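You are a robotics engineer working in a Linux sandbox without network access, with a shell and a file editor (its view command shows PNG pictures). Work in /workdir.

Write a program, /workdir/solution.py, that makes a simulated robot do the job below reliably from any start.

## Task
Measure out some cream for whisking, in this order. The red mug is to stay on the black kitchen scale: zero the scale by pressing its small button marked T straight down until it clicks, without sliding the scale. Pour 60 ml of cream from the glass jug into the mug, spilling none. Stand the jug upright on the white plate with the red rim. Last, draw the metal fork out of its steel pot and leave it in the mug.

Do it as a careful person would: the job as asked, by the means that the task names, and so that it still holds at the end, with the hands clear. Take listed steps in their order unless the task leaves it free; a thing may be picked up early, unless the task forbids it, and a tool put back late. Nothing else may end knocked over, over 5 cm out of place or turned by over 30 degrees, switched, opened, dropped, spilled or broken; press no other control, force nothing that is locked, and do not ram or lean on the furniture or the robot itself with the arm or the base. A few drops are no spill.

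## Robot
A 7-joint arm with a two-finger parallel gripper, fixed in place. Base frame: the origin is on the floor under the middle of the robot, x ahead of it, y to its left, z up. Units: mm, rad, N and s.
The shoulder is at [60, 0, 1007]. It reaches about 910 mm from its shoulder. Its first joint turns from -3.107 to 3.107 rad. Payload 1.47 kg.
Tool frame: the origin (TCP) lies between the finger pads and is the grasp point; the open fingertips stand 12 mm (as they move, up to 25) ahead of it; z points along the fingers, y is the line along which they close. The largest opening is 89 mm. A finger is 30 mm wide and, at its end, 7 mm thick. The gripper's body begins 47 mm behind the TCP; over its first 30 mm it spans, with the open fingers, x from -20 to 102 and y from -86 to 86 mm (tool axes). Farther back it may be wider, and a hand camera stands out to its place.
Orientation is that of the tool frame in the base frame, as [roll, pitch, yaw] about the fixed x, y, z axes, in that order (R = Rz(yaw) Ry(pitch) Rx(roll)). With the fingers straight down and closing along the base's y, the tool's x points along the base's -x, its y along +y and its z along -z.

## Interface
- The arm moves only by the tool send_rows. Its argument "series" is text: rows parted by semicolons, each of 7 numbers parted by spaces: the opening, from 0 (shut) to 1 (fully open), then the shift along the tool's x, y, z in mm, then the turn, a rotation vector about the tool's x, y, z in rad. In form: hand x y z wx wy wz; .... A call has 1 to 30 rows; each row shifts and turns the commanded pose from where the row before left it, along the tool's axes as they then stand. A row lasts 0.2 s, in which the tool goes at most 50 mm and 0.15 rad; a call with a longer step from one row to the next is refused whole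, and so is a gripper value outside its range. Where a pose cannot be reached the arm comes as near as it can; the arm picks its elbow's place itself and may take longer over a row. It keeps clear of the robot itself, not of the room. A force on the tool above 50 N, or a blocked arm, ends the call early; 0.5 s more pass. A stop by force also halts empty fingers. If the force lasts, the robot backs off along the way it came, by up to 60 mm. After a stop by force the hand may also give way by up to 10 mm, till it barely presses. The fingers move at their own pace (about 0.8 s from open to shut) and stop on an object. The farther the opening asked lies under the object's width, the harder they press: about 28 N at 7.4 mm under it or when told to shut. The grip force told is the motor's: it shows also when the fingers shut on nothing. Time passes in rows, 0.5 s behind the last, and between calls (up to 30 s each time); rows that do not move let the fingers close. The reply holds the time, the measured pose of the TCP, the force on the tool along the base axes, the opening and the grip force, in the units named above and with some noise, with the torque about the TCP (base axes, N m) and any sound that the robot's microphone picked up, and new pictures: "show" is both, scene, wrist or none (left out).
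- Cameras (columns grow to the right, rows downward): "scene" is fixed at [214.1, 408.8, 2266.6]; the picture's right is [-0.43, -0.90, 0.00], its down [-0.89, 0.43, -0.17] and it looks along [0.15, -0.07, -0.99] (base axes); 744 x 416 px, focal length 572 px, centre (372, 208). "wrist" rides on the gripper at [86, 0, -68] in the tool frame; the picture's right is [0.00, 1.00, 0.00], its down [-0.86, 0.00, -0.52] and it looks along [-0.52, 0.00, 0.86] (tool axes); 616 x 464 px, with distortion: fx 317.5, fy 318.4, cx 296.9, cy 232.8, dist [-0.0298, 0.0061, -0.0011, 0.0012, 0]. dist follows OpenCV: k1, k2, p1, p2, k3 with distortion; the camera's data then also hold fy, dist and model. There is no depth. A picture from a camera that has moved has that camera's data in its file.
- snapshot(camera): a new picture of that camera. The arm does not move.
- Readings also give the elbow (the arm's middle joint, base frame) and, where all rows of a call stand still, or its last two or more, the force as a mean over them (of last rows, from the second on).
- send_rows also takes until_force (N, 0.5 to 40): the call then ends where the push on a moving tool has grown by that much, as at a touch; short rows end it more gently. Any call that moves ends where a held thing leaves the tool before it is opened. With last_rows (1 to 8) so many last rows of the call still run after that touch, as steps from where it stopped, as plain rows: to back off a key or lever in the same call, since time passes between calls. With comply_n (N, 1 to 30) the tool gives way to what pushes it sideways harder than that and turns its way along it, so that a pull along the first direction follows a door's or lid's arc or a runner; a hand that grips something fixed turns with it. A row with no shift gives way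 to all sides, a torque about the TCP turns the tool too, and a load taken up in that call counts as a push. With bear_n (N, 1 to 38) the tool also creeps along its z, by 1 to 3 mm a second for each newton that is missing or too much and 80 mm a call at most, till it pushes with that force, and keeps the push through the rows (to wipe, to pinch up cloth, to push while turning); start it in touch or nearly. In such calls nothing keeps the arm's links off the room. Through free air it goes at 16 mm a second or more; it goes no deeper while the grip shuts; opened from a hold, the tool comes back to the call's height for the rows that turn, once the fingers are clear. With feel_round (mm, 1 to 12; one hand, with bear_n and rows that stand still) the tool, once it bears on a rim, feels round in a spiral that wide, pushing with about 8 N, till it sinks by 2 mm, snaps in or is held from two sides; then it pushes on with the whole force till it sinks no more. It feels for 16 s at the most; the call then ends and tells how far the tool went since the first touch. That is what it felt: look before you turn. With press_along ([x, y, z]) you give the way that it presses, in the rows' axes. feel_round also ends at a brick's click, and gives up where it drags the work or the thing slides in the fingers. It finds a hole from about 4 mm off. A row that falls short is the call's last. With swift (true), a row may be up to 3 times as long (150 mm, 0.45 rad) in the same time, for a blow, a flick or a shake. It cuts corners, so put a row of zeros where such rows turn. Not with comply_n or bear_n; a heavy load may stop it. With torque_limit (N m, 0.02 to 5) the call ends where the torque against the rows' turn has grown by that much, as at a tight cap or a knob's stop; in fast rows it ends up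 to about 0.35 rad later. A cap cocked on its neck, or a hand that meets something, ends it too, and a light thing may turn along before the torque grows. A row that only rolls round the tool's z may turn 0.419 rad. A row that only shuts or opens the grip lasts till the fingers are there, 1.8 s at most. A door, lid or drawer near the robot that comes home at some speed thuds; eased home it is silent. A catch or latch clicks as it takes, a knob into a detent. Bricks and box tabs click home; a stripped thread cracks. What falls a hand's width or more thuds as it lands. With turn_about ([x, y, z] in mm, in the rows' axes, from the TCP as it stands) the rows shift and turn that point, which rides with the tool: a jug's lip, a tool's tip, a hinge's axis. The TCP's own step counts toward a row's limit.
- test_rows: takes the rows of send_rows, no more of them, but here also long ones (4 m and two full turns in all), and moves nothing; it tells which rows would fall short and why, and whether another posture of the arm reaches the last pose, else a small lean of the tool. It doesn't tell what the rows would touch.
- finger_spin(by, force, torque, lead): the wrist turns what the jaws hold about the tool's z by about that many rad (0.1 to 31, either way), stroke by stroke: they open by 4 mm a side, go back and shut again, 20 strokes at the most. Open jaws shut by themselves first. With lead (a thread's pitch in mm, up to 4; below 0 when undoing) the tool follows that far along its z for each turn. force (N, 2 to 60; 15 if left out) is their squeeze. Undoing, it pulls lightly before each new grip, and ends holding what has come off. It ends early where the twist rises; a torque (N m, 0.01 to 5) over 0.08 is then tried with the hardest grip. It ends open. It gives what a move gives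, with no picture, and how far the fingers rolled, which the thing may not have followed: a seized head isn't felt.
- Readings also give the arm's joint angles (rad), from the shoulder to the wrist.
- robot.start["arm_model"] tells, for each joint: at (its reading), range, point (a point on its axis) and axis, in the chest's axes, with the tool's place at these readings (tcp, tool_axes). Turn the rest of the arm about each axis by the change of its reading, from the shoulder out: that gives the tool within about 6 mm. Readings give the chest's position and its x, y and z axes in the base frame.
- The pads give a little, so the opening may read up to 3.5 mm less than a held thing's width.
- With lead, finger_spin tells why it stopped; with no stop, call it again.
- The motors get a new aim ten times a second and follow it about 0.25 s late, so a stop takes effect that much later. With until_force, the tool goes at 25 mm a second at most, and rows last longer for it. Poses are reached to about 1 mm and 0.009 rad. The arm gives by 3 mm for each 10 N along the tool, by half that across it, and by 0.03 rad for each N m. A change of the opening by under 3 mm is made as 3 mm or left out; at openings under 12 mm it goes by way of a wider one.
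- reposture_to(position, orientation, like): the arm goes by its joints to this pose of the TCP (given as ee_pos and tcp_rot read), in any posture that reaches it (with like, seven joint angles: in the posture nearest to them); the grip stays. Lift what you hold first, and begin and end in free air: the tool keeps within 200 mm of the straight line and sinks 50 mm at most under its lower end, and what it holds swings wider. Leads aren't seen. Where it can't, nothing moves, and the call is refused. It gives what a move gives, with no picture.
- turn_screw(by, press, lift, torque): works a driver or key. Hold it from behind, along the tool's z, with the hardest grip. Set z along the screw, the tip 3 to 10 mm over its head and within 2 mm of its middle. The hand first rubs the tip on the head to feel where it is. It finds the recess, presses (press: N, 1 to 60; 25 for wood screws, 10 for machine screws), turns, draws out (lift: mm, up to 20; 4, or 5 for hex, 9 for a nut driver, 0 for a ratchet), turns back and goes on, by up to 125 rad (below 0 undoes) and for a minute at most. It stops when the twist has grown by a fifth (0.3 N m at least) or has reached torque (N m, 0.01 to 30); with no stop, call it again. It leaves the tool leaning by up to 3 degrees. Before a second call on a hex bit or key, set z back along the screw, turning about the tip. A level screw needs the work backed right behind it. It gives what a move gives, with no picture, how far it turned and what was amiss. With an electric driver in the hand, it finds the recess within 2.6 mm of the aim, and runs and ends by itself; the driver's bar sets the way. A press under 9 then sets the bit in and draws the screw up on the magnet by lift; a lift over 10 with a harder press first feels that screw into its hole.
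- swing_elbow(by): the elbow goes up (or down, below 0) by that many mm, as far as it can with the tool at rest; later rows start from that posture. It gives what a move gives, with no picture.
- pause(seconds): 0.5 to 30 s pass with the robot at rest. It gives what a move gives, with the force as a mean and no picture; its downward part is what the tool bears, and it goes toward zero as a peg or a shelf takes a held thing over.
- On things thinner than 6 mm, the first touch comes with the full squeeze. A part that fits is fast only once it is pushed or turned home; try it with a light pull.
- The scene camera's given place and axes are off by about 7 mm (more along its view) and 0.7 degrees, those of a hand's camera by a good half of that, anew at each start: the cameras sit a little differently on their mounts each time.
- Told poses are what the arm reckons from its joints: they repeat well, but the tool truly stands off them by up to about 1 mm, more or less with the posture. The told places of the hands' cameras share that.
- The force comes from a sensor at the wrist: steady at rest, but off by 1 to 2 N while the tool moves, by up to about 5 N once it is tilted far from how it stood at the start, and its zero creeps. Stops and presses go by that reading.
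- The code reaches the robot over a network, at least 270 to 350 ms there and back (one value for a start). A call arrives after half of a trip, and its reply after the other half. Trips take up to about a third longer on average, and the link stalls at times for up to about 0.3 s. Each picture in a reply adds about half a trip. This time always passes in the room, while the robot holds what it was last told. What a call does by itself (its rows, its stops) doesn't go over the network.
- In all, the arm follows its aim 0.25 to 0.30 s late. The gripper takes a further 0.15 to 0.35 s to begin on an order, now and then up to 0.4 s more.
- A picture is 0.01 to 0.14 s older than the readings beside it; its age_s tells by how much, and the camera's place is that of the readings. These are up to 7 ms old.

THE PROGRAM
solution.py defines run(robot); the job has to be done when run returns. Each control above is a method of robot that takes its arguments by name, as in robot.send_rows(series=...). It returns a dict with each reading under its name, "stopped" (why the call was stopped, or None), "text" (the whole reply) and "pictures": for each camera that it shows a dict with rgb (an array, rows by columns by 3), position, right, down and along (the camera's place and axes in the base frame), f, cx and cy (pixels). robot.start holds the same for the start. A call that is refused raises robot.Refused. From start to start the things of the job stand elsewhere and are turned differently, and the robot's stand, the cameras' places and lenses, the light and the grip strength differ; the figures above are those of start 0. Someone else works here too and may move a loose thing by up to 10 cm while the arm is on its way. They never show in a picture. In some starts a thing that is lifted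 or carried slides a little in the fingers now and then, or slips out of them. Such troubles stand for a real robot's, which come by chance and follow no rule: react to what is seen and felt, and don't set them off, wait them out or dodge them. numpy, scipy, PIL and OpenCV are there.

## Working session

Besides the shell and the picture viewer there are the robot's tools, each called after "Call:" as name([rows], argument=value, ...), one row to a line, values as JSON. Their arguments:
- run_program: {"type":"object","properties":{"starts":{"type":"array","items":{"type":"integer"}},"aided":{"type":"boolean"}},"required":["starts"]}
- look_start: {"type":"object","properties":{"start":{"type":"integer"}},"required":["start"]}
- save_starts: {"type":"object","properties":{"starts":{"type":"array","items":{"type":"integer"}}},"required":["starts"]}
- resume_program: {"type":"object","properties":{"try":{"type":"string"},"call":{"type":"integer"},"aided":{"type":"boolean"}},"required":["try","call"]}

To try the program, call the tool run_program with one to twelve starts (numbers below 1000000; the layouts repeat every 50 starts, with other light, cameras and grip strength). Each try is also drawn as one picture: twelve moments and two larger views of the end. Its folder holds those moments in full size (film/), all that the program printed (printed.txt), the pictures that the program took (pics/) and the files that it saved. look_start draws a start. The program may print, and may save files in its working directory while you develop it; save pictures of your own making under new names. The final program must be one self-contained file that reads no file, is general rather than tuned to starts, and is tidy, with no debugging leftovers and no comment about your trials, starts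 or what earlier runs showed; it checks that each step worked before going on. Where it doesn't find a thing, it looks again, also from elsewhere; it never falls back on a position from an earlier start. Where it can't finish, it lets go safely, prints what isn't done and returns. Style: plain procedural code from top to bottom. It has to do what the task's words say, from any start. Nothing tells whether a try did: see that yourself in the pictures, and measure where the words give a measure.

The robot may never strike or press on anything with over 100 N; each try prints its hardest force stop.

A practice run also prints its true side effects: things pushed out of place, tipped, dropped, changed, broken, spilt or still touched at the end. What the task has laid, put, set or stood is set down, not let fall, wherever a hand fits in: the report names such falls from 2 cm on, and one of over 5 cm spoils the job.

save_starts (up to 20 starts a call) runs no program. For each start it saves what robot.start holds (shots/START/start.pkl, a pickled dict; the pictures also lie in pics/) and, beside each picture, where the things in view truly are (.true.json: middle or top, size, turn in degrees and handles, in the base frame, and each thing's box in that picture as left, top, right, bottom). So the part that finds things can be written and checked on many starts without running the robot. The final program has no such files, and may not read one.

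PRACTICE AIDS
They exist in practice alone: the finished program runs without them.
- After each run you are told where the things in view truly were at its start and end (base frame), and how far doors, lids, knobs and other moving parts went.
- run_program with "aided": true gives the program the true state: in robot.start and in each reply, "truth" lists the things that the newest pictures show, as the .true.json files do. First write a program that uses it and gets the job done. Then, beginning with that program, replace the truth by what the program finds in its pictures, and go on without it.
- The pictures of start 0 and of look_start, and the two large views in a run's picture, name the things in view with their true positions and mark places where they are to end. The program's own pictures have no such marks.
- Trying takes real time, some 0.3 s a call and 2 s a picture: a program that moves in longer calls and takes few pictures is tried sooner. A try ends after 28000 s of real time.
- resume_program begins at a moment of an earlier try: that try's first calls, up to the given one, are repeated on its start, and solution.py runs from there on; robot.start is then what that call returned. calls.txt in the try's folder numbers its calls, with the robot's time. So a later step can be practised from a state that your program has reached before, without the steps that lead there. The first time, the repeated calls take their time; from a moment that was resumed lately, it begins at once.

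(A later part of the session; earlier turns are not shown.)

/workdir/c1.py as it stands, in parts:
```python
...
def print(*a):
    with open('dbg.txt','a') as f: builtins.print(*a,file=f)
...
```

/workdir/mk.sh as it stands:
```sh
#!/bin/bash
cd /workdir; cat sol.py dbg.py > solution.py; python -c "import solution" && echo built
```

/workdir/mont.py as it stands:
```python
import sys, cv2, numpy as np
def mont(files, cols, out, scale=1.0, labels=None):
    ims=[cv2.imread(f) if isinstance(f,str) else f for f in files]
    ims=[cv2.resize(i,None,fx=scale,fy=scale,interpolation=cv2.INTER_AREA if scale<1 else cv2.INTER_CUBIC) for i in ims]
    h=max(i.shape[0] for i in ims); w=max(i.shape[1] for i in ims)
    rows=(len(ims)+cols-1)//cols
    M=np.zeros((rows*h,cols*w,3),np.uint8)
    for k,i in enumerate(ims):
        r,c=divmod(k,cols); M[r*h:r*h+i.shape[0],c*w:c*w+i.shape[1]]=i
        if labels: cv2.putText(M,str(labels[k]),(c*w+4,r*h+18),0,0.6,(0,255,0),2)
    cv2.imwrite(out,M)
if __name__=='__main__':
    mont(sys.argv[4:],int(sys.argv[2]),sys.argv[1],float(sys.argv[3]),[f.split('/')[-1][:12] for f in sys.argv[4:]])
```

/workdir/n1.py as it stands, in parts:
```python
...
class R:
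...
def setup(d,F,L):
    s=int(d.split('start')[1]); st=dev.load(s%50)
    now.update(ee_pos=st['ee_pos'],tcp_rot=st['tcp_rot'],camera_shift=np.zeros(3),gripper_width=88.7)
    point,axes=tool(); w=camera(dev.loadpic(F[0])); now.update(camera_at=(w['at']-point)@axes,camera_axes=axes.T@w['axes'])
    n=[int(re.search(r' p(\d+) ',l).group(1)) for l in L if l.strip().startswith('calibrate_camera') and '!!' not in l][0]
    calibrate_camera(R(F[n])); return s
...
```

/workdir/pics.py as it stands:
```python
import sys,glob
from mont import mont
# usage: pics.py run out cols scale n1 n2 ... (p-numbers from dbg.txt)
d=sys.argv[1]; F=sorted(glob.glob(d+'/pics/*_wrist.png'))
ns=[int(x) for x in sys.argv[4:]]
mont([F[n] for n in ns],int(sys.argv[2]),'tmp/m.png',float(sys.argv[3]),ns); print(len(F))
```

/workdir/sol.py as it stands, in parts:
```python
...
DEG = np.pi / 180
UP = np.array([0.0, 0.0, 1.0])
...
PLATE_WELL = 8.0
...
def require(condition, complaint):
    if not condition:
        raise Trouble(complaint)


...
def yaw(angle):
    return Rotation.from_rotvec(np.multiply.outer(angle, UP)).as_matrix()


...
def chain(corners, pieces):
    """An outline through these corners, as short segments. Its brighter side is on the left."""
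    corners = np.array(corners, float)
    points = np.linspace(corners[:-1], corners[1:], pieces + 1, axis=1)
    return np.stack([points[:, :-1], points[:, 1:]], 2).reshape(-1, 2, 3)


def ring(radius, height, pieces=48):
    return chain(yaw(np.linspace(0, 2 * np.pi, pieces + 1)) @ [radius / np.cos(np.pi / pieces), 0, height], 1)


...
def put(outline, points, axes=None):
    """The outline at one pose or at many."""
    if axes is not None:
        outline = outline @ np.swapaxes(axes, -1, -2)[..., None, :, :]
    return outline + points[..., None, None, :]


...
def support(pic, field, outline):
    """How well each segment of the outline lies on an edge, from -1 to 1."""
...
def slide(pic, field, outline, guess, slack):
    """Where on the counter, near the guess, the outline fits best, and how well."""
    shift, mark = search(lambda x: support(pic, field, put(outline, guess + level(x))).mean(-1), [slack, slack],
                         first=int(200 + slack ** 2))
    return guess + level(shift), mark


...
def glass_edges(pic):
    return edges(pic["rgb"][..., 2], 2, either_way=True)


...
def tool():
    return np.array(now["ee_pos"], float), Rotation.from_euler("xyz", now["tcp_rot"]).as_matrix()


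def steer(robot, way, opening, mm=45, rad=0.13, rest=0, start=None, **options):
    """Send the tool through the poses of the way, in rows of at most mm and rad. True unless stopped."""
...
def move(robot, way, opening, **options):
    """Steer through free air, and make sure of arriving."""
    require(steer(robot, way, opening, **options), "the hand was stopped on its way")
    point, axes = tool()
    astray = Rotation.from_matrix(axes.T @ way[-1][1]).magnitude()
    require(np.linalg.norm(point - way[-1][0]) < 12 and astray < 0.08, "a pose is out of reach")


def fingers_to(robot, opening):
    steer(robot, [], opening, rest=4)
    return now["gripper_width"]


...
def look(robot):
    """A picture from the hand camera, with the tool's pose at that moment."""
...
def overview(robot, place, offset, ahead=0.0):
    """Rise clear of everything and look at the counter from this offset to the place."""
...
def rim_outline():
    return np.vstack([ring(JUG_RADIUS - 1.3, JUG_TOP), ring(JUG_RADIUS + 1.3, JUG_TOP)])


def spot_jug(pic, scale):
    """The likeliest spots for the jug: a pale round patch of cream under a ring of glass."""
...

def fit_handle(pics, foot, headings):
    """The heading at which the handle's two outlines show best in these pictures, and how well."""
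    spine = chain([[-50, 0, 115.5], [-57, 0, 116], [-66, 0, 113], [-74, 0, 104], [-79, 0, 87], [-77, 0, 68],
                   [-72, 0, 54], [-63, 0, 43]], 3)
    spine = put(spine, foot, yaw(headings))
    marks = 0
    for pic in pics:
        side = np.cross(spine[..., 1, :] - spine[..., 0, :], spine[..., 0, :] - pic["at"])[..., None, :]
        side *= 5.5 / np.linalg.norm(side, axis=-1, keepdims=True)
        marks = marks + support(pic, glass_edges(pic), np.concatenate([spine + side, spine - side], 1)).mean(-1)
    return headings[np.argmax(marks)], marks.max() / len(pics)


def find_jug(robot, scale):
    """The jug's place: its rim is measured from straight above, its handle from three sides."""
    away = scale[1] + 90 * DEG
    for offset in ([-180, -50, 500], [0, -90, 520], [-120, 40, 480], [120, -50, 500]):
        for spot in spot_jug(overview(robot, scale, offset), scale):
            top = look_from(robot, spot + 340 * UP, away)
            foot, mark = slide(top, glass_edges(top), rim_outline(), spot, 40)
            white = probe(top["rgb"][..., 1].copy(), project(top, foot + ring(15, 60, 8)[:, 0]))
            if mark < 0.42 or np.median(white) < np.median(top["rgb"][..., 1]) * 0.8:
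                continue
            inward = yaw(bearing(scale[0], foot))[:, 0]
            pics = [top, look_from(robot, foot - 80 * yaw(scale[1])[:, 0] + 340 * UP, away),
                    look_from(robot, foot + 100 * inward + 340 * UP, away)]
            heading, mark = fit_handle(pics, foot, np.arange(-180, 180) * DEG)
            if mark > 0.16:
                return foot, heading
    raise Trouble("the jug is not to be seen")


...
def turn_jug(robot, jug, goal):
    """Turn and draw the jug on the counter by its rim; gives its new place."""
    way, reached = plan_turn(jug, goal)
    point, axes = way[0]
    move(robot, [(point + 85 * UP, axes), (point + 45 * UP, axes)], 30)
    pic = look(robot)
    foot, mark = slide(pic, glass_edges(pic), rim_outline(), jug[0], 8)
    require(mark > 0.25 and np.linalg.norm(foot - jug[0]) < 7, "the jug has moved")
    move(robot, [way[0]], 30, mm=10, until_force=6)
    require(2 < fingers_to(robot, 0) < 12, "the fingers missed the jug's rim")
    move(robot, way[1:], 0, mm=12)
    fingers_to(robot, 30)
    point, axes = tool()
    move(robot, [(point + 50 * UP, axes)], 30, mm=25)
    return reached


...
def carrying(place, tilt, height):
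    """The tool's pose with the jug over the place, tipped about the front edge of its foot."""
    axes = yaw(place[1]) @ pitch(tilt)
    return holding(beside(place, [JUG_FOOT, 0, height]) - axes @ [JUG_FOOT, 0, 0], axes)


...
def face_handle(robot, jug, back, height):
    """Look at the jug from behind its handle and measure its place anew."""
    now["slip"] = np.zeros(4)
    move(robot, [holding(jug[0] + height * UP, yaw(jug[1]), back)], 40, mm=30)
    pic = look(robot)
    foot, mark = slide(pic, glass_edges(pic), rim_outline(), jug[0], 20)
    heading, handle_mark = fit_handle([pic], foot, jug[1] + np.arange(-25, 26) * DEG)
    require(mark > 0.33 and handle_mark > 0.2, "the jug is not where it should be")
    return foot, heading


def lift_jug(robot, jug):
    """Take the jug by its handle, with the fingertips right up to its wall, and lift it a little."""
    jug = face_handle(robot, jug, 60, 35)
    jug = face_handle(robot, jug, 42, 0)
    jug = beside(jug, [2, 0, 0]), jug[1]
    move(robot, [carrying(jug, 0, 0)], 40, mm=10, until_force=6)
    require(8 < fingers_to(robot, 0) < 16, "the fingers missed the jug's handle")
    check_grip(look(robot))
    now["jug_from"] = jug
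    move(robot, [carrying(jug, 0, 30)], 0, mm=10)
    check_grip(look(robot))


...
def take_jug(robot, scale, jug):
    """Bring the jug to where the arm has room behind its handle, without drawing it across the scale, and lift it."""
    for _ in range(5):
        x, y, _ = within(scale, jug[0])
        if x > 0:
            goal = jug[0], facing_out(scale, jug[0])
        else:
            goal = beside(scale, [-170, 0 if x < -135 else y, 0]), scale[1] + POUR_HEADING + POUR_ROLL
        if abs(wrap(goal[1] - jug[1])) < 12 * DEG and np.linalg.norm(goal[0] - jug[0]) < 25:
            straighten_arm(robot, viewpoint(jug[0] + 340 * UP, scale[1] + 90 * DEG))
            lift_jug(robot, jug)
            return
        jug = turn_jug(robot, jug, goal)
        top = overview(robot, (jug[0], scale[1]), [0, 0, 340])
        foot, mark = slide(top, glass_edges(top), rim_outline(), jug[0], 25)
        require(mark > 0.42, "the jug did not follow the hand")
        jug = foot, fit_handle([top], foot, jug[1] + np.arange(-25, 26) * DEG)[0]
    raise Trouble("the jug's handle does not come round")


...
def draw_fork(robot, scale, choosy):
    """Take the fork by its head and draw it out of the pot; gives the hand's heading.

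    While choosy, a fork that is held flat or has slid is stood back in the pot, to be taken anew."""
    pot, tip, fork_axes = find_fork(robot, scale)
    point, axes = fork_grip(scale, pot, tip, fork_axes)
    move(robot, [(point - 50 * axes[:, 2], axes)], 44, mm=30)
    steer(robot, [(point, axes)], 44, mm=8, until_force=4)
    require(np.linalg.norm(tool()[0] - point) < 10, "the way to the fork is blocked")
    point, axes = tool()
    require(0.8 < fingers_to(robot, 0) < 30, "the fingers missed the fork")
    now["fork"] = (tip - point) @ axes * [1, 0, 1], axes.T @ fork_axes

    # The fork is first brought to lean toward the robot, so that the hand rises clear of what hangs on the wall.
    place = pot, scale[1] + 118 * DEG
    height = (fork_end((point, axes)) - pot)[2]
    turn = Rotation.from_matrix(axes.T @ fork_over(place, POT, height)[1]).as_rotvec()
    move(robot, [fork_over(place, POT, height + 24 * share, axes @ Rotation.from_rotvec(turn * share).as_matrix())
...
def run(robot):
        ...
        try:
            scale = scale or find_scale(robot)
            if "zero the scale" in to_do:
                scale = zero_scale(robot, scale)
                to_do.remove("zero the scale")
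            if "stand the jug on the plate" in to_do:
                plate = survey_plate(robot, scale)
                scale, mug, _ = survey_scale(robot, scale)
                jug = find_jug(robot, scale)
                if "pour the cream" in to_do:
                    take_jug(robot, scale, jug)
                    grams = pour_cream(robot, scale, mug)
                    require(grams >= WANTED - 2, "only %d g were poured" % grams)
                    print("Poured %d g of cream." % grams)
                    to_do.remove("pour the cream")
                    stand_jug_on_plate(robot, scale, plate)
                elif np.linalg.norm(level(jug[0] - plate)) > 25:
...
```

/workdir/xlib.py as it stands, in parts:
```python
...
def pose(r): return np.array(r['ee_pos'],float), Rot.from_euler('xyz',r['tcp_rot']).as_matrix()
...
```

```bash
cd /workdir && cp sol.py sol_v4.py && python - <<'EOF'
s=open('sol.py').read()
old=s[s.index('def fit_handle('):s.index('def find_jug(')]
new='''def fit_handle(pics, foot, headings):
    """The heading at which the handle's two outlines show best in these pictures, and how well."""
    spine = chain([[-50, 0, 118], [-61, 0, 116], [-71, 0, 112], [-80, 0, 104], [-85, 0, 93], [-86, 0, 80],
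                   [-84, 0, 66], [-79, 0, 52], [-71, 0, 38]], 3)
    spine = put(spine, foot, yaw(headings))
    marks = 0
    for pic in pics:
        side = np.cross(spine[..., 1, :] - spine[..., 0, :], spine[..., 0, :] - pic["at"])[..., None, :]
        side *= 5.3 / np.linalg.norm(side, axis=-1, keepdims=True)
        directions, power = glass_edges(pic)
        without_grain = directions - cv2.blur(directions, (80, 1)), power   # the wood's grain runs along the rows
        marks = marks + support(pic, without_grain, np.concatenate([spine + side, spine - side], 1)).mean(-1)
    return headings[np.argmax(marks)], marks.max() / len(pics)


'''
s=s.replace(old,new)
s=s.replace('''require(mark > 0.33 and handle_mark > 0.2, "the jug is not where it should be")''','''require(mark > 0.33 and handle_mark > 0.15, "the jug is not where it should be")''')
s=s.replace('''        require(mark > 0.42, "the jug did not follow the hand")
        jug = foot, fit_handle([top], foot, jug[1] + np.arange(-25, 26) * DEG)[0]
''','''        heading, handle_mark = fit_handle([top], foot, jug[1] + np.arange(-25, 26) * DEG)
        require(mark > 0.42 and handle_mark > 0.3, "the jug did not follow the hand")
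        jug = foot, heading
''')
s=s.replace('''def fingers_to(robot, opening):''','''def approach(robot, pose, opening, slack):
    """Go slowly up to a thing; a touch may end the way within the slack of its end."""
    steer(robot, [pose], opening, mm=8, until_force=4)
    require(np.linalg.norm(tool()[0] - pose[0]) < slack, "the fingers' way is blocked")


def fingers_to(robot, opening):''')
s=s.replace('''    move(robot, [carrying(jug, 0, 0)], 40, mm=10, until_force=6)
''','''    approach(robot, carrying(jug, 0, 0), 40, slack=5, force=6)
''')
s=s.replace('''    move(robot, [way[0]], 30, mm=10, until_force=6)
''','''    approach(robot, way[0], 30, slack=4, force=6)
''')
s=s.replace('''    steer(robot, [(point, axes)], 44, mm=8, until_force=4)
    require(np.linalg.norm(tool()[0] - point) < 10, "the way to the fork is blocked")
''','''    approach(robot, (point, axes), 44, slack=10, force=4)
''')
s=s.replace('def approach(robot, pose, opening, slack):','def approach(robot, pose, opening, slack, force):').replace('steer(robot, [pose], opening, mm=8, until_force=4)','steer(robot, [pose], opening, mm=8, until_force=force)')
open('sol.py','w').write(s)
EOF
diff sol_v4.py sol.py | wc -l; for s in 6 37 5; do echo "=== $s"; cut -c1-190 runs/029_start$s/dbg.txt | sed -n '/fork_is_in_mug/,$p' | grep -E "fit_fork|fork_grip|draw_fork|# call|track_fork|stand_fork|SHORT" | head -26; done
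```

```text
45
=== 6
  fit_fork t266 p70 -> tip [-9.0, -55.0, 186.0] down [0.08, 0.4, -0.91] across [0.99, -0.09, 0.04] [0.27, 0.3, 0.34, 0.0, 0.18] cpu9.6
 fork_grip t266 p70 -> ([506.3, 605.5, 1046.0],M) tilt 31  
 track_fork t289 p71 -> None tip [2.8, -0.5, -1.6] swing 5 [0.76] cpu1.4
draw_fork t294 p71 -> !! Trouble DROPPED at 110  cpu14.3
  fit_fork t320 p78 -> tip [26.0, -45.0, 185.0] down [-0.29, 0.33, -0.9] across [0.88, 0.45, -0.12] [0.24, 0.35, 0.31, 0.35, 0.28] cpu8.7
 fork_grip t320 p78 -> ([539.5, 613.9, 1046.0],M) tilt 35  
 # call 201 [529.7, 609.3, 1063.8] [-0.4, 0.7, 0.9]  stopped in row 6: the force on the tool changed by as much as was aske
draw_fork t334 p78 -> !! Trouble the way to the fork is blocked  cpu11.4
  fit_fork t360 p85 -> tip [29.0, -48.0, 176.0] down [-0.25, 0.37, -0.89] across [0.86, 0.51, -0.03] [0.26, 0.3, 0.3, -0.0, 0.27] cpu7.0
 fork_grip t360 p85 -> ([544.5, 607.6, 1046.0],M) tilt 34  
 # call 221 [532.4, 598.8, 1069.2] [-0.2, -0.3, 0.7]  stopped in row 5: the force on the tool changed by as much as was aske
draw_fork t372 p85 -> !! Trouble the way to the fork is blocked  cpu9.1
  fit_fork t400 p92 -> tip [28.0, -46.0, 182.0] down [-0.3, 0.34, -0.89] across [0.86, 0.49, -0.11] [0.23, 0.35, 0.28, 0.33, 0.25] cpu8.6
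 fork_grip t400 p92 -> ([541.8, 612.4, 1046.0],M) tilt 34  
 # call 241 [530.2, 604.8, 1066.0] [-0.1, 0.1, 0.4]  stopped in row 5: the force on the tool changed by as much as was aske
draw_fork t414 p92 -> !! Trouble the way to the fork is blocked  cpu10.5
  fit_fork t444 p99 -> tip [24.0, -44.0, 190.0] down [-0.21, 0.3, -0.93] across [0.91, 0.41, -0.07] [0.28, 0.34, 0.31, 0.0, 0.26] cpu8.8
 fork_grip t444 p99 -> ([536.4, 616.4, 1046.0],M) tilt 48  
 # call 261 [540.4, 591.5, 1069.8] [1.8, -0.9, -0.8]  stopped in row 4: the force on the tool changed by as much as was aske
draw_fork t457 p99 -> !! Trouble the way to the fork is blocked  cpu10.9
  fit_fork t486 p106 -> tip [25.0, -44.0, 190.0] down [-0.22, 0.3, -0.93] across [0.9, 0.43, -0.07] [0.26, 0.33, 0.33, -0.0, 0.31] cpu7.5
 fork_grip t486 p106 -> ([536.9, 616.2, 1046.0],M) tilt 34  
 # call 281 [526.4, 610.6, 1062.8] [0.8, -0.1, 0.5]  stopped in row 6: the force on the tool changed by as much as was aske
draw_fork t498 p106 -> !! Trouble the way to the fork is blocked  cpu9.3
draw_fork t517 p110 -> !! _Cut Traceback (most recent call last):
  File "solution.py", line 971, in draw_fork
=== 37
  fit_fork t274 p75 -> tip [-10.0, -51.0, 179.0] down [0.18, 0.4, -0.9] across [0.97, -0.22, 0.09] [0.3, 0.39, 0.4, 0.33, 0.25] cpu8.0
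 fork_grip t274 p75 -> ([507.7, 605.8, 1048.5],M) tilt 28  
draw_fork t296 p75 -> !! Trouble DROPPED at 80  cpu10.0
  fit_fork t323 p82 -> tip [1.0, -53.0, 185.0] down [-0.02, 0.44, -0.9] across [1.0, 0.07, 0.01] [0.28, 0.29, 0.32, 0.32, 0.22] cpu8.4
 fork_grip t323 p82 -> ([521.1, 606.5, 1048.5],M) tilt 38  
 track_fork t344 p83 -> None tip [1.8, -0.5, -3.9] swing 11 [0.75] cpu2.0
draw_fork t349 p83 -> 7.544  cpu12.2
 track_fork t349 p84 -> None tip [2.1, -0.5, -4.1] swing 12 [0.63] cpu0.9
 track_fork t353 p85 -> None tip [1.7, -0.6, -3.8] swing 11 [0.72] cpu1.4
  # call 221 [390.1, 358.7, 1060.2] [0.4, 0.2, 0.3]  stopped in row 19: the force on the tool changed by as much as was ask
 stand_fork t370 p85 -> True  
 fit_fork t379 p88 -> tip [-35.0, -85.0, 183.0] down [0.27, 0.6, -0.75] across [0.93, -0.38, 0.03] [0.1, 0.86, 0.89, 0.91, 0.15] cpu3.6
=== 5
  fit_fork t393 p90 -> tip [-10.0, -53.0, 181.0] down [0.11, 0.47, -0.87] across [0.98, -0.17, 0.03] [0.27, 0.35, 0.36, -0.0, 0.23] cpu6.9
 fork_grip t393 p90 -> ([471.3, 571.0, 1047.8],M) tilt 29  
draw_fork t414 p90 -> !! Trouble DROPPED at 80  cpu9.2
  fit_fork t438 p97 -> tip [-50.0, 23.0, 186.0] down [0.41, -0.16, -0.9] across [-0.44, -0.9, -0.04] [0.31, 0.46, 0.47, -0.0, 0.23] cpu7.8
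 fork_grip t438 p97 -> ([434.4, 644.1, 1047.8],M) tilt 68  
 # call 276 [462.7, 561.0, 1119.3] [4.2, 4.7, 0.4]  stopped in row 4: the held thing left the tool; the commanded pose is 
draw_fork t462 p97 -> !! Trouble the hand was stopped on its way  cpu9.8
  fit_fork t488 p104 -> tip [8.0, -53.0, 187.0] down [-0.05, 0.42, -0.91] across [0.54, 0.77, 0.33] [0.09, 0.09, 0.12, -0.0, 0.09] cpu6.8
 fork_grip t488 p104 -> ([488.6, 573.5, 1047.8],M) tilt 34  
  # call 299 [468.1, 582.6, 1058.8] [4.4, 5.4, 1.6]  stopped in row 10: the force on the tool changed by as much as was ask
  # call 300 [468.3, 582.4, 1058.7] [3.8, 5.7, 1.5]  stopped in row 4: the force on the tool changed by as much as was aske
 stand_fork t518 p104 -> !! _Cut Traceback (most recent call last):
  File "solution.py", line 963, in stand_fork
draw_fork t518 p104 -> !! _Cut Traceback (most recent call last):
  File "solution.py", line 993, in draw_fork
    stand_fork(robot, place, POT)
  File "solution.py", line 963, in stand_fork
```

```bash
cd /workdir && ./mk.sh
```

```text
built
```

Call:
run_program(starts=[55,56,57,84,85,86,87,88,89,64,58,81])

```text
start 55: the program ran to its end; ended at 286 s after 171 calls; force stops 0; side effects: none; picture: runs/030_start55/film.png
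truly, at the start (base frame, mm): kitchen scale tare button middle [339.0, 275.0, 889.0], slid to -0.0 (shut 0.0, open 2.0); cream jug middle [262.0, 625.0, 935.0], turned -15.0 degrees; mug middle [387.0, 401.0, 934.0], turned 45.0 degrees; dessert plate middle [559.0, 184.0, 882.0], turned 161.0 degrees; fork middle [480.0, 613.0, 964.0], turned -101.0 degrees; kitchen scale middle [361.0, 375.0, 879.0], turned -45.0 degrees; wooden spoon middle [562.0, 513.0, 1028.0], turned -16.0 degrees
truly, at the end (base frame, mm): kitchen scale tare button middle [339.0, 275.0, 889.0], slid to -0.0 (shut 0.0, open 2.0); cream jug middle [538.0, 190.0, 943.0], turned 163.0 degrees; mug middle [387.0, 401.0, 934.0], turned 45.0 degrees; dessert plate middle [559.0, 184.0, 882.0], turned 161.0 degrees; fork middle [364.0, 360.0, 973.0], turned -108.0 degrees; kitchen scale middle [361.0, 375.0, 879.0], turned -45.0 degrees; wooden spoon middle [562.0, 513.0, 1028.0], turned 120.0 degrees; wooden spatula middle [567.0, 553.0, 1029.0], turned 65.0 degrees; utensil pot middle [552.0, 523.0, 955.0], turned -45.0 degrees; utensil pot middle [481.0, 622.0, 945.0], turned -45.0 degrees
truly, parts that move: kitchen scale tare button slides from 0 (shut) to 2 (open) mm: -0 at the start, -0 to 1.4 on the way, -0 at the end
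Poured 60 g of cream.
All done.

start 56: the program ran to its end; ended at 294 s after 178 calls; force stops 0; side effects: none; picture: runs/030_start56/film.png
truly, at the start (base frame, mm): kitchen scale tare button middle [374.0, 310.0, 889.0], slid to -0.0 (shut 0.0, open 2.0); cream jug middle [226.0, 508.0, 935.0], turned 58.0 degrees; mug middle [422.0, 436.0, 934.0], turned 45.0 degrees; dessert plate middle [676.0, 295.0, 882.0], turned 57.0 degrees; fork middle [516.0, 649.0, 964.0], turned -101.0 degrees; kitchen scale middle [396.0, 410.0, 879.0], turned -45.0 degrees
truly, at the end (base frame, mm): kitchen scale tare button middle [374.0, 310.0, 889.0], slid to -0.0 (shut 0.0, open 2.0); cream jug middle [652.0, 293.0, 943.0], turned 178.0 degrees; mug middle [423.0, 437.0, 934.0], turned 45.0 degrees; dessert plate middle [676.0, 295.0, 882.0], turned 57.0 degrees; fork middle [400.0, 396.0, 973.0], turned -107.0 degrees; kitchen scale middle [396.0, 410.0, 879.0], turned -45.0 degrees; wooden spoon middle [597.0, 548.0, 1028.0], turned 120.0 degrees; wooden spatula middle [603.0, 589.0, 1029.0], turned 65.0 degrees; utensil pot middle [587.0, 558.0, 955.0], turned -45.0 degrees; utensil pot middle [516.0, 658.0, 945.0], turned -45.0 degrees
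truly, parts that move: kitchen scale tare button slides from 0 (shut) to 2 (open) mm: -0 at the start, -0 to 1.4 on the way, -0 at the end
Poured 59 g of cream.
All done.

start 57: the program ran to its end; ended at 271 s after 169 calls; force stops 0; side effects: none; picture: runs/030_start57/film.png
truly, at the start (base frame, mm): kitchen scale tare button middle [374.0, 240.0, 889.0], slid to -0.0 (shut 0.0, open 2.0); cream jug middle [246.0, 552.0, 935.0], turned -175.0 degrees; mug middle [422.0, 366.0, 934.0], turned 45.0 degrees; dessert plate middle [554.0, 149.0, 882.0], turned 59.0 degrees; fork middle [516.0, 578.0, 964.0], turned -101.0 degrees; kitchen scale middle [396.0, 339.0, 879.0], turned -45.0 degrees; wooden spoon middle [597.0, 478.0, 1028.0], turned -16.0 degrees; wooden spatula middle [603.0, 518.0, 1029.0], turned 65.0 degrees; utensil pot middle [587.0, 488.0, 955.0], turned -45.0 degrees; utensil pot middle [516.0, 587.0, 945.0], turned -45.0 degrees; copper saucepan middle [544.0, 686.0, 1422.0], turned -135.0 degrees
truly, at the end (base frame, mm): kitchen scale tare button middle [374.0, 240.0, 889.0], slid to -0.0 (shut 0.0, open 2.0); cream jug middle [533.0, 157.0, 943.0], turned 161.0 degrees; mug middle [422.0, 366.0, 934.0], turned 45.0 degrees; dessert plate middle [554.0, 149.0, 882.0], turned 58.0 degrees; fork middle [400.0, 324.0, 973.0], turned -108.0 degrees; kitchen scale middle [396.0, 339.0, 879.0], turned -45.0 degrees; wooden spoon middle [597.0, 478.0, 1028.0], turned 120.0 degrees; wooden spatula middle [603.0, 518.0, 1029.0], turned 65.0 degrees; utensil pot middle [587.0, 488.0, 955.0], turned -45.0 degrees; utensil pot middle [516.0, 587.0, 945.0], turned -45.0 degrees
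truly, parts that move: kitchen scale tare button slides from 0 (shut) to 2 (open) mm: -0 at the start, -0 to 1.4 on the way, -0 at the end
Poured 60 g of cream.
All done.

start 84: the program ran to its end; ended at 263 s after 168 calls; force stops 0; side effects: none; picture: runs/030_start84/film.png
truly, at the start (base frame, mm): kitchen scale tare button middle [374.0, 310.0, 889.0], slid to -0.0 (shut 0.0, open 2.0); cream jug middle [240.0, 567.0, 935.0], turned -152.0 degrees; mug middle [422.0, 436.0, 934.0], turned 45.0 degrees; dessert plate middle [502.0, 218.0, 882.0], turned -38.0 degrees; fork middle [516.0, 649.0, 964.0], turned -101.0 degrees; kitchen scale middle [396.0, 410.0, 879.0], turned -45.0 degrees
truly, at the end (base frame, mm): kitchen scale tare button middle [374.0, 310.0, 889.0], slid to -0.0 (shut 0.0, open 2.0); cream jug middle [485.0, 226.0, 943.0], turned 155.0 degrees; mug middle [422.0, 436.0, 934.0], turned 45.0 degrees; dessert plate middle [502.0, 218.0, 882.0], turned -38.0 degrees; fork middle [400.0, 395.0, 973.0], turned -107.0 degrees; kitchen scale middle [396.0, 410.0, 879.0], turned -45.0 degrees; wooden spoon middle [597.0, 548.0, 1028.0], turned 120.0 degrees; wooden spatula middle [603.0, 589.0, 1029.0], turned 65.0 degrees; utensil pot middle [587.0, 558.0, 955.0], turned -45.0 degrees; utensil pot middle [516.0, 657.0, 945.0], turned -45.0 degrees
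truly, parts that move: kitchen scale tare button slides from 0 (shut) to 2 (open) mm: -0 at the start, -0 to 1.5 on the way, -0 at the end; back right burner knob turns from 0 (shut) to 170 (open) degrees: -0 at the start, -0 to -0 on the way, -0 at the end; middle burner knob turns from 0 (shut) to 170 (open) degrees: -0 at the start, -0 to -0 on the way, -0 at the end
Poured 60 g of cream.
All done.

start 85: the program ran to its end; ended at 282 s after 178 calls; force stops 0; side effects: none; picture: runs/030_start85/film.png
truly, at the start (base frame, mm): kitchen scale tare button middle [339.0, 275.0, 889.0], slid to -0.0 (shut 0.0, open 2.0); cream jug middle [259.0, 569.0, 935.0], turned -165.0 degrees; mug middle [387.0, 401.0, 934.0], turned 45.0 degrees; dessert plate middle [584.0, 249.0, 882.0], turned -153.0 degrees; fork middle [480.0, 613.0, 964.0], turned -101.0 degrees; kitchen scale middle [361.0, 375.0, 879.0], turned -45.0 degrees; wooden spoon middle [562.0, 513.0, 1028.0], turned -16.0 degrees
truly, at the end (base frame, mm): kitchen scale tare button middle [339.0, 275.0, 889.0], slid to -0.0 (shut 0.0, open 2.0); cream jug middle [562.0, 254.0, 943.0], turned 174.0 degrees; mug middle [387.0, 401.0, 934.0], turned 45.0 degrees; dessert plate middle [584.0, 249.0, 882.0], turned -153.0 degrees; fork middle [364.0, 359.0, 973.0], turned -107.0 degrees; kitchen scale middle [361.0, 375.0, 879.0], turned -45.0 degrees; wooden spoon middle [562.0, 513.0, 1028.0], turned 120.0 degrees; wooden spatula middle [567.0, 553.0, 1029.0], turned 65.0 degrees; utensil pot middle [552.0, 523.0, 955.0], turned -45.0 degrees; utensil pot middle [481.0, 622.0, 945.0], turned -45.0 degrees
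truly, parts that move: kitchen scale tare button slides from 0 (shut) to 2 (open) mm: -0 at the start, -0 to 1.4 on the way, -0 at the end
Poured 60 g of cream.
All done.

start 86: the program ran to its end; ended at 285 s after 181 calls; force stops 0; side effects: none; picture: runs/030_start86/film.png
truly, at the start (base frame, mm): kitchen scale tare button middle [339.0, 275.0, 889.0], slid to -0.0 (shut 0.0, open 2.0); cream jug middle [200.0, 523.0, 935.0], turned 148.0 degrees; mug middle [387.0, 401.0, 934.0], turned 45.0 degrees; dessert plate middle [485.0, 153.0, 882.0], turned 145.0 degrees; fork middle [480.0, 613.0, 964.0], turned -101.0 degrees; kitchen scale middle [361.0, 375.0, 879.0], turned -45.0 degrees; front right burner knob middle [-71.0, 541.0, 786.0], turned to 0.0 degrees (shut 0.0, open 170.0)
truly, at the end (base frame, mm): kitchen scale tare button middle [339.0, 275.0, 889.0], slid to -0.0 (shut 0.0, open 2.0); cream jug middle [467.0, 165.0, 943.0], turned 151.0 degrees; mug middle [387.0, 402.0, 934.0], turned 45.0 degrees; dessert plate middle [485.0, 153.0, 882.0], turned 145.0 degrees; fork middle [364.0, 361.0, 973.0], turned -109.0 degrees; kitchen scale middle [361.0, 375.0, 879.0], turned -45.0 degrees; wooden spoon middle [562.0, 513.0, 1028.0], turned 120.0 degrees; wooden spatula middle [567.0, 553.0, 1029.0], turned 65.0 degrees; utensil pot middle [552.0, 523.0, 955.0], turned -45.0 degrees; dishwasher program dial middle [213.0, 256.0, 752.0], turned to 0.0 degrees (shut 0.0, open 240.0); utensil pot middle [481.0, 622.0, 945.0], turned -45.0 degrees
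truly, parts that move: kitchen scale tare button slides from 0 (shut) to 2 (open) mm: -0 at the start, -0 to 1.5 on the way, -0 at the end; front right burner knob turns from 0 (shut) to 170 (open) degrees: 0 at the start, 0 to 0 on the way, 0 at the end; dishwasher program dial turns from 0 (shut) to 240 (open) degrees: 0 at the start, 0 to 0 on the way, 0 at the end
Poured 60 g of cream.
All done.

start 87: the program ran to its end; ended at 287 s after 177 calls; force stops 0; side effects: none; picture: runs/030_start87/film.png
truly, at the start (base frame, mm): kitchen scale tare button middle [374.0, 310.0, 889.0], slid to -0.0 (shut 0.0, open 2.0); cream jug middle [156.0, 483.0, 935.0], turned 72.0 degrees; mug middle [422.0, 436.0, 934.0], turned 45.0 degrees; dessert plate middle [586.0, 240.0, 882.0], turned -141.0 degrees; fork middle [516.0, 649.0, 964.0], turned -101.0 degrees; kitchen scale middle [396.0, 410.0, 879.0], turned -45.0 degrees
truly, at the end (base frame, mm): kitchen scale tare button middle [374.0, 310.0, 889.0], slid to -0.0 (shut 0.0, open 2.0); cream jug middle [563.0, 245.0, 943.0], turned 165.0 degrees; mug middle [422.0, 436.0, 934.0], turned 45.0 degrees; dessert plate middle [586.0, 240.0, 882.0], turned -141.0 degrees; fork middle [399.0, 395.0, 973.0], turned -108.0 degrees; kitchen scale middle [396.0, 410.0, 879.0], turned -45.0 degrees; wooden spoon middle [597.0, 548.0, 1028.0], turned 120.0 degrees; wooden spatula middle [603.0, 589.0, 1029.0], turned 65.0 degrees; utensil pot middle [587.0, 558.0, 955.0], turned -45.0 degrees; utensil pot middle [516.0, 658.0, 945.0], turned -45.0 degrees
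truly, parts that move: kitchen scale tare button slides from 0 (shut) to 2 (open) mm: -0 at the start, -0 to 1.4 on the way, -0 at the end; middle burner knob turns from 0 (shut) to 170 (open) degrees: -0 at the start, -0 to -0 on the way, -0 at the end
Poured 60 g of cream.
All done.

start 88: the program ran to its end; ended at 295 s after 177 calls; force stops 0; side effects: none; picture: runs/030_start88/film.png
truly, at the start (base frame, mm): kitchen scale tare button middle [374.0, 240.0, 889.0], slid to -0.0 (shut 0.0, open 2.0); cream jug middle [262.0, 479.0, 935.0], turned -54.0 degrees; mug middle [422.0, 365.0, 934.0], turned 45.0 degrees; dessert plate middle [546.0, 109.0, 882.0], turned 153.0 degrees; fork middle [516.0, 578.0, 964.0], turned -101.0 degrees; kitchen scale middle [396.0, 339.0, 879.0], turned -45.0 degrees; wooden spoon middle [597.0, 478.0, 1028.0], turned -16.0 degrees; wooden spatula middle [603.0, 518.0, 1029.0], turned 65.0 degrees; utensil pot middle [587.0, 488.0, 955.0], turned -45.0 degrees
truly, at the end (base frame, mm): kitchen scale tare button middle [374.0, 240.0, 889.0], slid to -0.0 (shut 0.0, open 2.0); cream jug middle [528.0, 119.0, 943.0], turned 152.0 degrees; mug middle [422.0, 365.0, 934.0], turned 45.0 degrees; dessert plate middle [546.0, 109.0, 882.0], turned 153.0 degrees; fork middle [397.0, 325.0, 973.0], turned -113.0 degrees; kitchen scale middle [396.0, 339.0, 879.0], turned -45.0 degrees; wooden spoon middle [597.0, 478.0, 1028.0], turned 120.0 degrees; wooden spatula middle [603.0, 518.0, 1029.0], turned 65.0 degrees; utensil pot middle [587.0, 488.0, 955.0], turned -45.0 degrees; utensil pot middle [516.0, 587.0, 945.0], turned -45.0 degrees
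truly, parts that move: kitchen scale tare button slides from 0 (shut) to 2 (open) mm: -0 at the start, -0 to 1.4 on the way, -0 at the end
Poured 61 g of cream.
All done.

start 89: the program ran to its end; ended at 288 s after 176 calls; force stops 0; side effects: none; picture: runs/030_start89/film.png
truly, at the start (base frame, mm): kitchen scale tare button middle [339.0, 204.0, 889.0], slid to -0.0 (shut 0.0, open 2.0); cream jug middle [181.0, 459.0, 935.0], turned -165.0 degrees; mug middle [387.0, 330.0, 934.0], turned 45.0 degrees; dessert plate middle [499.0, 143.0, 882.0], turned 130.0 degrees; fork middle [480.0, 543.0, 964.0], turned -101.0 degrees; kitchen scale middle [361.0, 304.0, 879.0], turned -45.0 degrees
truly, at the end (base frame, mm): kitchen scale tare button middle [339.0, 204.0, 889.0], slid to -0.0 (shut 0.0, open 2.0); cream jug middle [478.0, 151.0, 943.0], turned 165.0 degrees; mug middle [387.0, 330.0, 934.0], turned 45.0 degrees; dessert plate middle [499.0, 143.0, 882.0], turned 130.0 degrees; fork middle [364.0, 289.0, 973.0], turned -107.0 degrees; kitchen scale middle [361.0, 304.0, 879.0], turned -45.0 degrees; wooden spoon middle [562.0, 442.0, 1028.0], turned 120.0 degrees; wooden spatula middle [567.0, 482.0, 1029.0], turned 65.0 degrees; utensil pot middle [552.0, 452.0, 955.0], turned -45.0 degrees; utensil pot middle [481.0, 551.0, 945.0], turned -45.0 degrees
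truly, parts that move: kitchen scale tare button slides from 0 (shut) to 2 (open) mm: -0 at the start, -0 to 1.4 on the way, -0 at the end
Poured 59 g of cream.
All done.

start 64: the program ran to its end; ended at 272 s after 169 calls; force stops 0; side effects: none; picture: runs/030_start64/film.png
truly, at the start (base frame, mm): kitchen scale tare button middle [409.0, 275.0, 889.0], slid to -0.0 (shut 0.0, open 2.0); cream jug middle [348.0, 506.0, 935.0], turned -130.0 degrees; mug middle [458.0, 401.0, 934.0], turned 45.0 degrees; dessert plate middle [584.0, 177.0, 882.0], turned 37.0 degrees; fork middle [551.0, 613.0, 964.0], turned -101.0 degrees; kitchen scale middle [431.0, 375.0, 879.0], turned -45.0 degrees
truly, at the end (base frame, mm): kitchen scale tare button middle [409.0, 275.0, 889.0], slid to -0.0 (shut 0.0, open 2.0); cream jug middle [566.0, 184.0, 943.0], turned 159.0 degrees; mug middle [458.0, 401.0, 934.0], turned 45.0 degrees; dessert plate middle [584.0, 177.0, 882.0], turned 37.0 degrees; fork middle [435.0, 360.0, 973.0], turned -109.0 degrees; kitchen scale middle [431.0, 375.0, 879.0], turned -45.0 degrees; wooden spoon middle [633.0, 513.0, 1028.0], turned 120.0 degrees; wooden spatula middle [638.0, 553.0, 1029.0], turned 65.0 degrees; utensil pot middle [622.0, 523.0, 955.0], turned -45.0 degrees; utensil pot middle [552.0, 622.0, 945.0], turned -45.0 degrees
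truly, parts that move: kitchen scale tare button slides from 0 (shut) to 2 (open) mm: -0 at the start, -0 to 1.4 on the way, -0 at the end
Poured 60 g of cream.
All done.

start 58: the program ran to its end; ended at 341 s after 214 calls; force stops 0; side effects: none; picture: runs/030_start58/film.png
truly, at the start (base frame, mm): kitchen scale tare button middle [339.0, 275.0, 889.0], slid to -0.0 (shut 0.0, open 2.0); cream jug middle [223.0, 490.0, 935.0], turned -53.0 degrees; mug middle [387.0, 401.0, 934.0], turned 45.0 degrees; dessert plate middle [535.0, 146.0, 882.0], turned 26.0 degrees; fork middle [480.0, 613.0, 964.0], turned -101.0 degrees; kitchen scale middle [361.0, 375.0, 879.0], turned -45.0 degrees
truly, at the end (base frame, mm): kitchen scale tare button middle [339.0, 275.0, 889.0], slid to -0.0 (shut 0.0, open 2.0); cream jug middle [514.0, 154.0, 943.0], turned 155.0 degrees; mug middle [387.0, 401.0, 934.0], turned 45.0 degrees; dessert plate middle [535.0, 146.0, 882.0], turned 26.0 degrees; fork middle [364.0, 359.0, 973.0], turned -107.0 degrees; kitchen scale middle [361.0, 375.0, 879.0], turned -45.0 degrees; wooden spoon middle [562.0, 513.0, 1028.0], turned 120.0 degrees; wooden spatula middle [567.0, 553.0, 1029.0], turned 65.0 degrees; utensil pot middle [552.0, 523.0, 955.0], turned -45.0 degrees; utensil pot middle [481.0, 622.0, 945.0], turned -45.0 degrees
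truly, parts that move: kitchen scale tare button slides from 0 (shut) to 2 (open) mm: -0 at the start, -0 to 1.5 on the way, -0 at the end
Poured 59 g of cream.
While trying to stand the jug on the plate: the jug is not where it should be.
All done.

start 81: the program ran to its end; ended at 258 s after 165 calls; force stops 0; side effects: none; picture: runs/030_start81/film.png
truly, at the start (base frame, mm): kitchen scale tare button middle [409.0, 204.0, 889.0], slid to -0.0 (shut 0.0, open 2.0); cream jug middle [353.0, 539.0, 935.0], turned -58.0 degrees; mug middle [458.0, 330.0, 934.0], turned 45.0 degrees; dessert plate middle [540.0, 72.0, 882.0], turned 180.0 degrees; fork middle [551.0, 543.0, 964.0], turned -101.0 degrees; kitchen scale middle [431.0, 304.0, 879.0], turned -45.0 degrees
truly, at the end (base frame, mm): kitchen scale tare button middle [409.0, 204.0, 889.0], slid to -0.0 (shut 0.0, open 2.0); cream jug middle [519.0, 89.0, 943.0], turned 145.0 degrees; mug middle [458.0, 330.0, 934.0], turned 45.0 degrees; dessert plate middle [540.0, 72.0, 882.0], turned 180.0 degrees; fork middle [434.0, 289.0, 973.0], turned -109.0 degrees; kitchen scale middle [431.0, 304.0, 879.0], turned -45.0 degrees; wooden spoon middle [633.0, 442.0, 1028.0], turned 120.0 degrees; wooden spatula middle [638.0, 482.0, 1029.0], turned 65.0 degrees; utensil pot middle [622.0, 452.0, 955.0], turned -45.0 degrees; utensil pot middle [552.0, 551.0, 945.0], turned -45.0 degrees
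truly, parts that move: kitchen scale tare button slides from 0 (shut) to 2 (open) mm: -0 at the start, -0 to 1.4 on the way, -0 at the end
Poured 60 g of cream.
All done.
```

```bash
cd /workdir; cut -c1-170 runs/030_start58/dbg.txt | sed -n '/^pour_cream/,/^fork_is_in/p' | grep -v -E "read_display|spot_scale"; grep -h -B1 "face_handle" runs/030_start*/dbg.txt | grep fit_handle | sed 's/.*,\(.*\)).*/\1/' | sort -n | head -12 | tr '\n' ' '; echo; grep -h -B1 "^find_jug" runs/030_start*/dbg.txt | grep fit_handle | sed 's/.*,\(.*\)).*/\1/' | sort -n | tr '\n' ' '
```

```text
pour_cream t172 p53 -> 59  cpu17.2
 track_jug t172 p54 -> True slip [0.1, -0.4, 0.5, 0.5] [0.64] 
 carry_way t172 p54 -> (([178.3, 393.7, 1144.8],M),([507.7, 159.3, 1144.8],M),([507.7, 159.3, 1041.8],M))  
 track_jug t182 p55 -> True slip [0.2, -0.2, 0.7, 0.7] [0.49] 
 find_plate t182 p55 -> [533.7, 145.0, 867.7] [0.35] 
  # call 130 [505.7, 159.2, 1009.4] [0.3, 0.0, -2.6]  stopped in row 14: the force on the tool changed by as much as was ask
  track_jug t188 p56 -> True slip [0.4, -0.3, 0.4, 0.6] [0.52] 
  # call 133 [468.9, 176.6, 976.8] [0.3, 0.2, -4.0]  stopped in row 3: the force on the tool changed by as much as was aske
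 set_jug_down t197 p56 -> None  
  fit_handle t198 p57 -> (-0.427,0.449)  
 face_handle t198 p57 -> !! Trouble the jug is not where it should be [0.32] 
stand_jug_on_plate t198 p57 -> !! Trouble the jug is not where it should be  cpu1.5
let_go_safely t202 p57 -> None  
find_plate t209 p58 -> [536.4, 145.4, 868.3] [0.42] cpu0.6
 find_mug t216 p60 -> [374.0, 386.9, 868.5] [0.84] 
survey_scale t216 p60 -> (([361.0, 373.5, 868.5],5.501),[374.0, 386.9, 868.5],pic) [0.77] cpu1.0
 spot_jug t220 p61 -> ([230.6, 457.9, 868.5],[486.3, 142.0, 868.5])  
 spot_jug t232 p64 -> ([426.5, 263.4, 868.5],[244.9, 432.5, 868.5])  
 spot_jug t243 p67 -> ([241.9, 457.9, 868.5],[273.7, 268.5, 868.5])  
 spot_jug t252 p70 -> ([525.9, 153.5, 868.5],[437.8, 257.8, 868.5])  
 fit_handle t261 p73 -> (-0.436,0.314)  
find_jug t261 p73 -> ([532.9, 143.8, 868.5],-0.436) [0.18, 0.34, 0.15, 0.16, 0.19, 0.22, 0.48] cpu3.5
  find_mug t268 p75 -> [373.8, 387.1, 868.4] [0.84] 
 survey_scale t268 p75 -> (([360.9, 373.8, 868.4],5.501),[373.8, 387.1, 868.4],pic) [0.78] cpu1.9
fork_is_in_mug t268 p76 -> (False,[373.8, 387.1, 868.4])  cpu2.2
0.343 0.351 0.351 0.370 0.374 0.379 0.380 0.382 0.393 0.405 0.414 0.433 
0.247 0.282 0.294 0.305 0.308 0.311 0.314 0.320 0.372 0.408 0.410 0.427 0.439 
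```

```bash
cd /workdir && grep -h "face_handle" runs/0{27,28,29,30}_start*/dbg.txt | grep -E "87[5-9]\.[0-9]\]|Trouble" | sed 's/.*\[\(0\.[0-9]*\)\].*/\1/' | sort -n | tr '\n' ' '; echo; grep -h "face_handle" runs/0{27,28,29,30}_start*/dbg.txt | grep -vE "87[5-9]\.[0-9]\]|Trouble" | sed 's/.*\[\(0\.[0-9]*\)\].*/\1/' | sort -n | head -20 | tr '\n' ' '; python pics.py runs/030_start58 3 1.0 57 58 63 70 71 72
```

```text
0.32 0.34 0.39 0.4 0.4 0.41 0.41 0.41 0.42 0.43 0.43 0.43 0.44 0.45 0.45 0.46 0.47 0.47 0.47 0.47 0.47 0.47 0.48 0.48 0.49 0.49 0.51 0.52 0.52 0.53 0.54 0.54 0.56 0.57 0.6 0.6 0.61 0.63 0.66 
0.46 0.49 0.49 0.5 0.5 0.5 0.5 0.5 0.51 0.51 0.51 0.51 0.52 0.52 0.52 0.52 0.52 0.52 0.52 0.52 87
```

View /workdir/tmp/m.png

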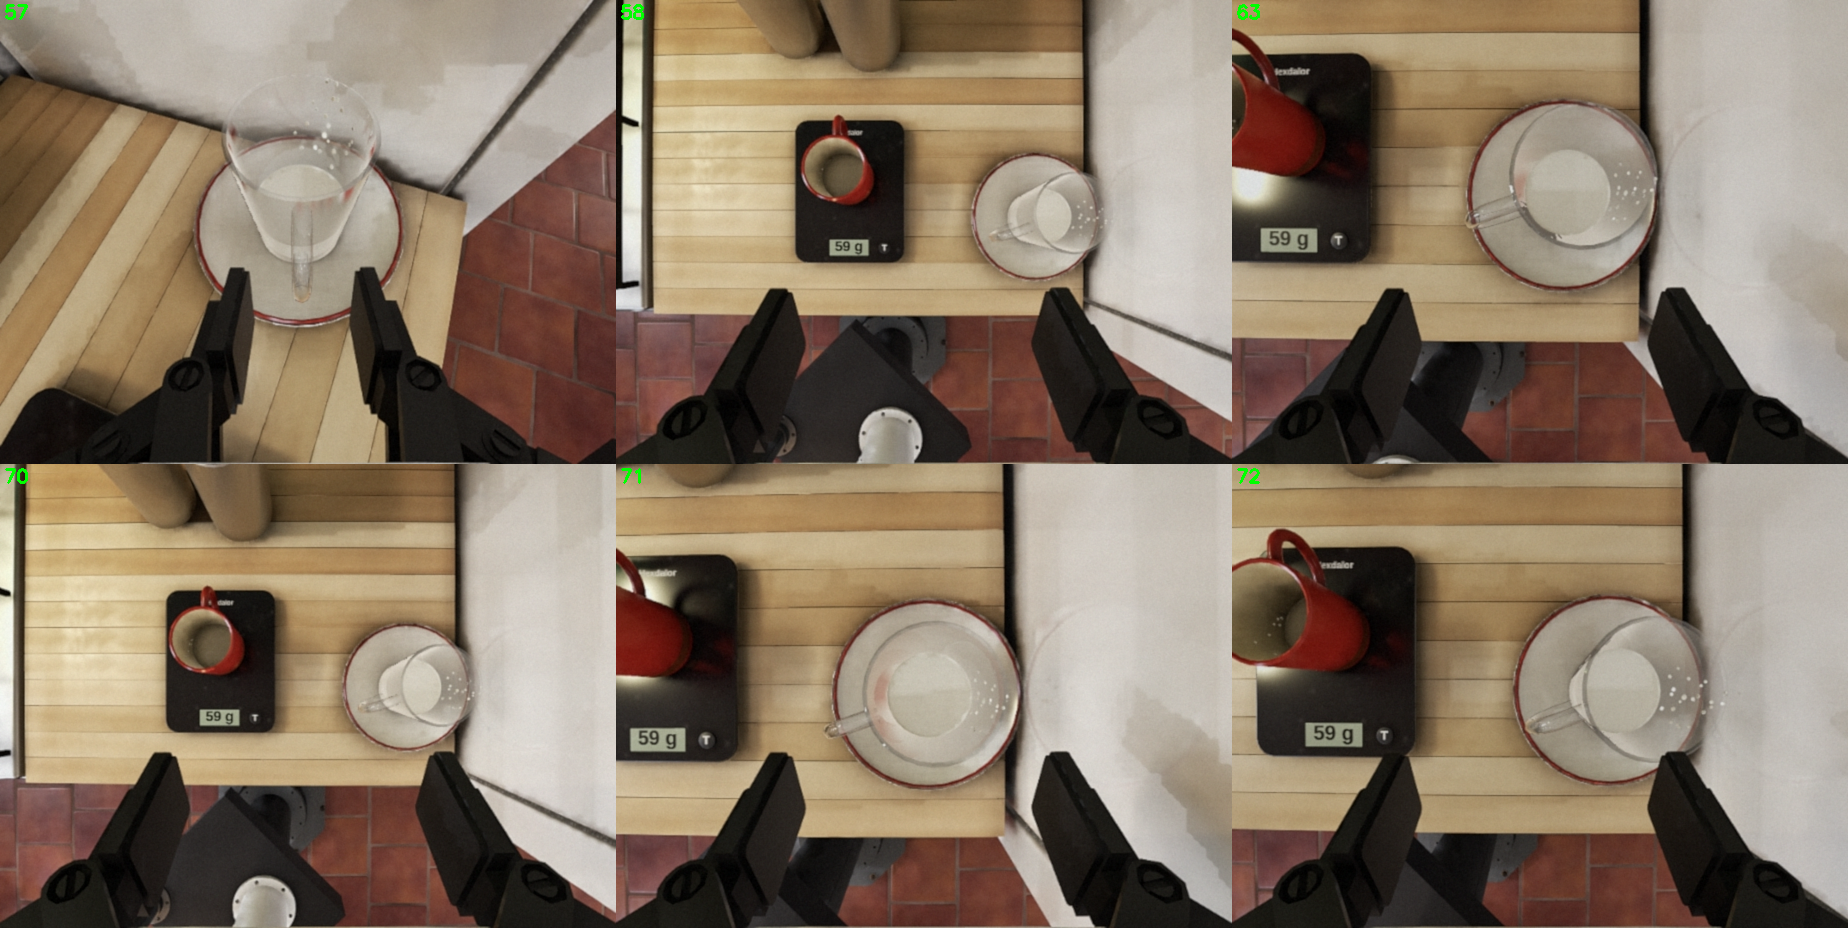

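```bash
cd /workdir && python - <<'EOF'
s=open('sol.py').read()
s=s.replace('''def find_jug(robot, scale):
    """The jug's place: its rim is measured from straight above, its handle from three sides."""
    away = scale[1] + 90 * DEG
    for offset in ([-180, -50, 500], [0, -90, 520], [-120, 40, 480], [120, -50, 500]):
        for spot in spot_jug(overview(robot, scale, offset), scale):
''','''def find_jug(robot, scale, plate):
    """The jug's place: its rim is measured from straight above, its handle from three sides."""
    away = scale[1] + 90 * DEG
    for offset in ([-180, -50, 500], [0, -90, 520], [-120, 40, 480], [120, -50, 500]):
        spots = [spot for spot in spot_jug(overview(robot, scale, offset), scale) if np.linalg.norm(spot - plate) > 70]
        for spot in spots + [plate + PLATE_WELL * UP]:      # on the white plate it shows only from close by
''')
s=s.replace('''            if mark > 0.16:
                return foot, heading''','''            if mark > 0.19:
                return foot, heading''')
s=s.replace('require(mark > 0.33 and handle_mark > 0.15,','require(mark > 0.25 and handle_mark > 0.18,')
s=s.replace('jug = find_jug(robot, scale)','jug = find_jug(robot, scale, plate)')
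open('sol.py','w').write(s)
EOF
cat > n8.py <<'EOF'
from n1 import *
d='runs/030_start58'; L=open(d+'/dbg.txt').read().splitlines(); F=sorted(glob.glob(d+'/pics/*_wrist.png')); setup(d,F,L)
for z in (868.5,876.5):
    P=[look(R(F[k])) for k in (71,72,73)]; foot,m=slide(P[0],glass_edges(P[0]),rim_outline(),np.array([535,146,z]),40); print(foot,m,fit_handle(P,foot,np.arange(-180,180)*DEG))
# the empty plate in the survey pictures
out=[]
for d in sorted(glob.glob('runs/030*')):
    L=open(d+'/dbg.txt').read().splitlines(); F=sorted(glob.glob(d+'/pics/*_wrist.png')); setup(d,F,L)
    l=[l for l in L if l.startswith('find_plate')][0]; m=re.match(r'\s*(\w+) t\d+ p(\d+) -> \[([^\]]*)\]',l); p=look(R(F[int(m.group(2))])); pl=np.array(eval(m.group(3)))
    # same angular size as from 340 above
    k=(p['at'][2]-pl[2]-8)/210; O=np.vstack([ring(r*k,0) for r in (44.7,47.3)])
    out.append(round(float(slide(p,glass_edges(p),O,pl+8*UP,40)[1]),2))
print(out)
EOF
python n8.py; awk 'length>120' sol.py
```

```text
Traceback (most recent call last):
  File "/workdir/n8.py", line 2, in <module>
    d='runs/030_start58'; L=open(d+'/dbg.txt').read().splitlines(); F=sorted(glob.glob(d+'/pics/*_wrist.png')); setup(d,F,L)
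                                                                                                                ~~~~~^^^^^^^
  File "/workdir/n1.py", line 13, in setup
    calibrate_camera(R(F[n])); return s
    ~~~~~~~~~~~~~~~~^^^^^^^^^
  File "/workdir/sol.py", line 323, in calibrate_camera
    require(mark > 0.35, "the fingers do not show clearly enough to place the camera")
    ~~~~~~~^^^^^^^^^^^^^^^^^^^^^^^^^^^^^^^^^^^^^^^^^^^^^^^^^^^^^^^^^^^^^^^^^^^^^^^^^^^
  File "/workdir/sol.py", line 63, in require
    raise Trouble(complaint)
sol.Trouble: the fingers do not show clearly enough to place the camera
```

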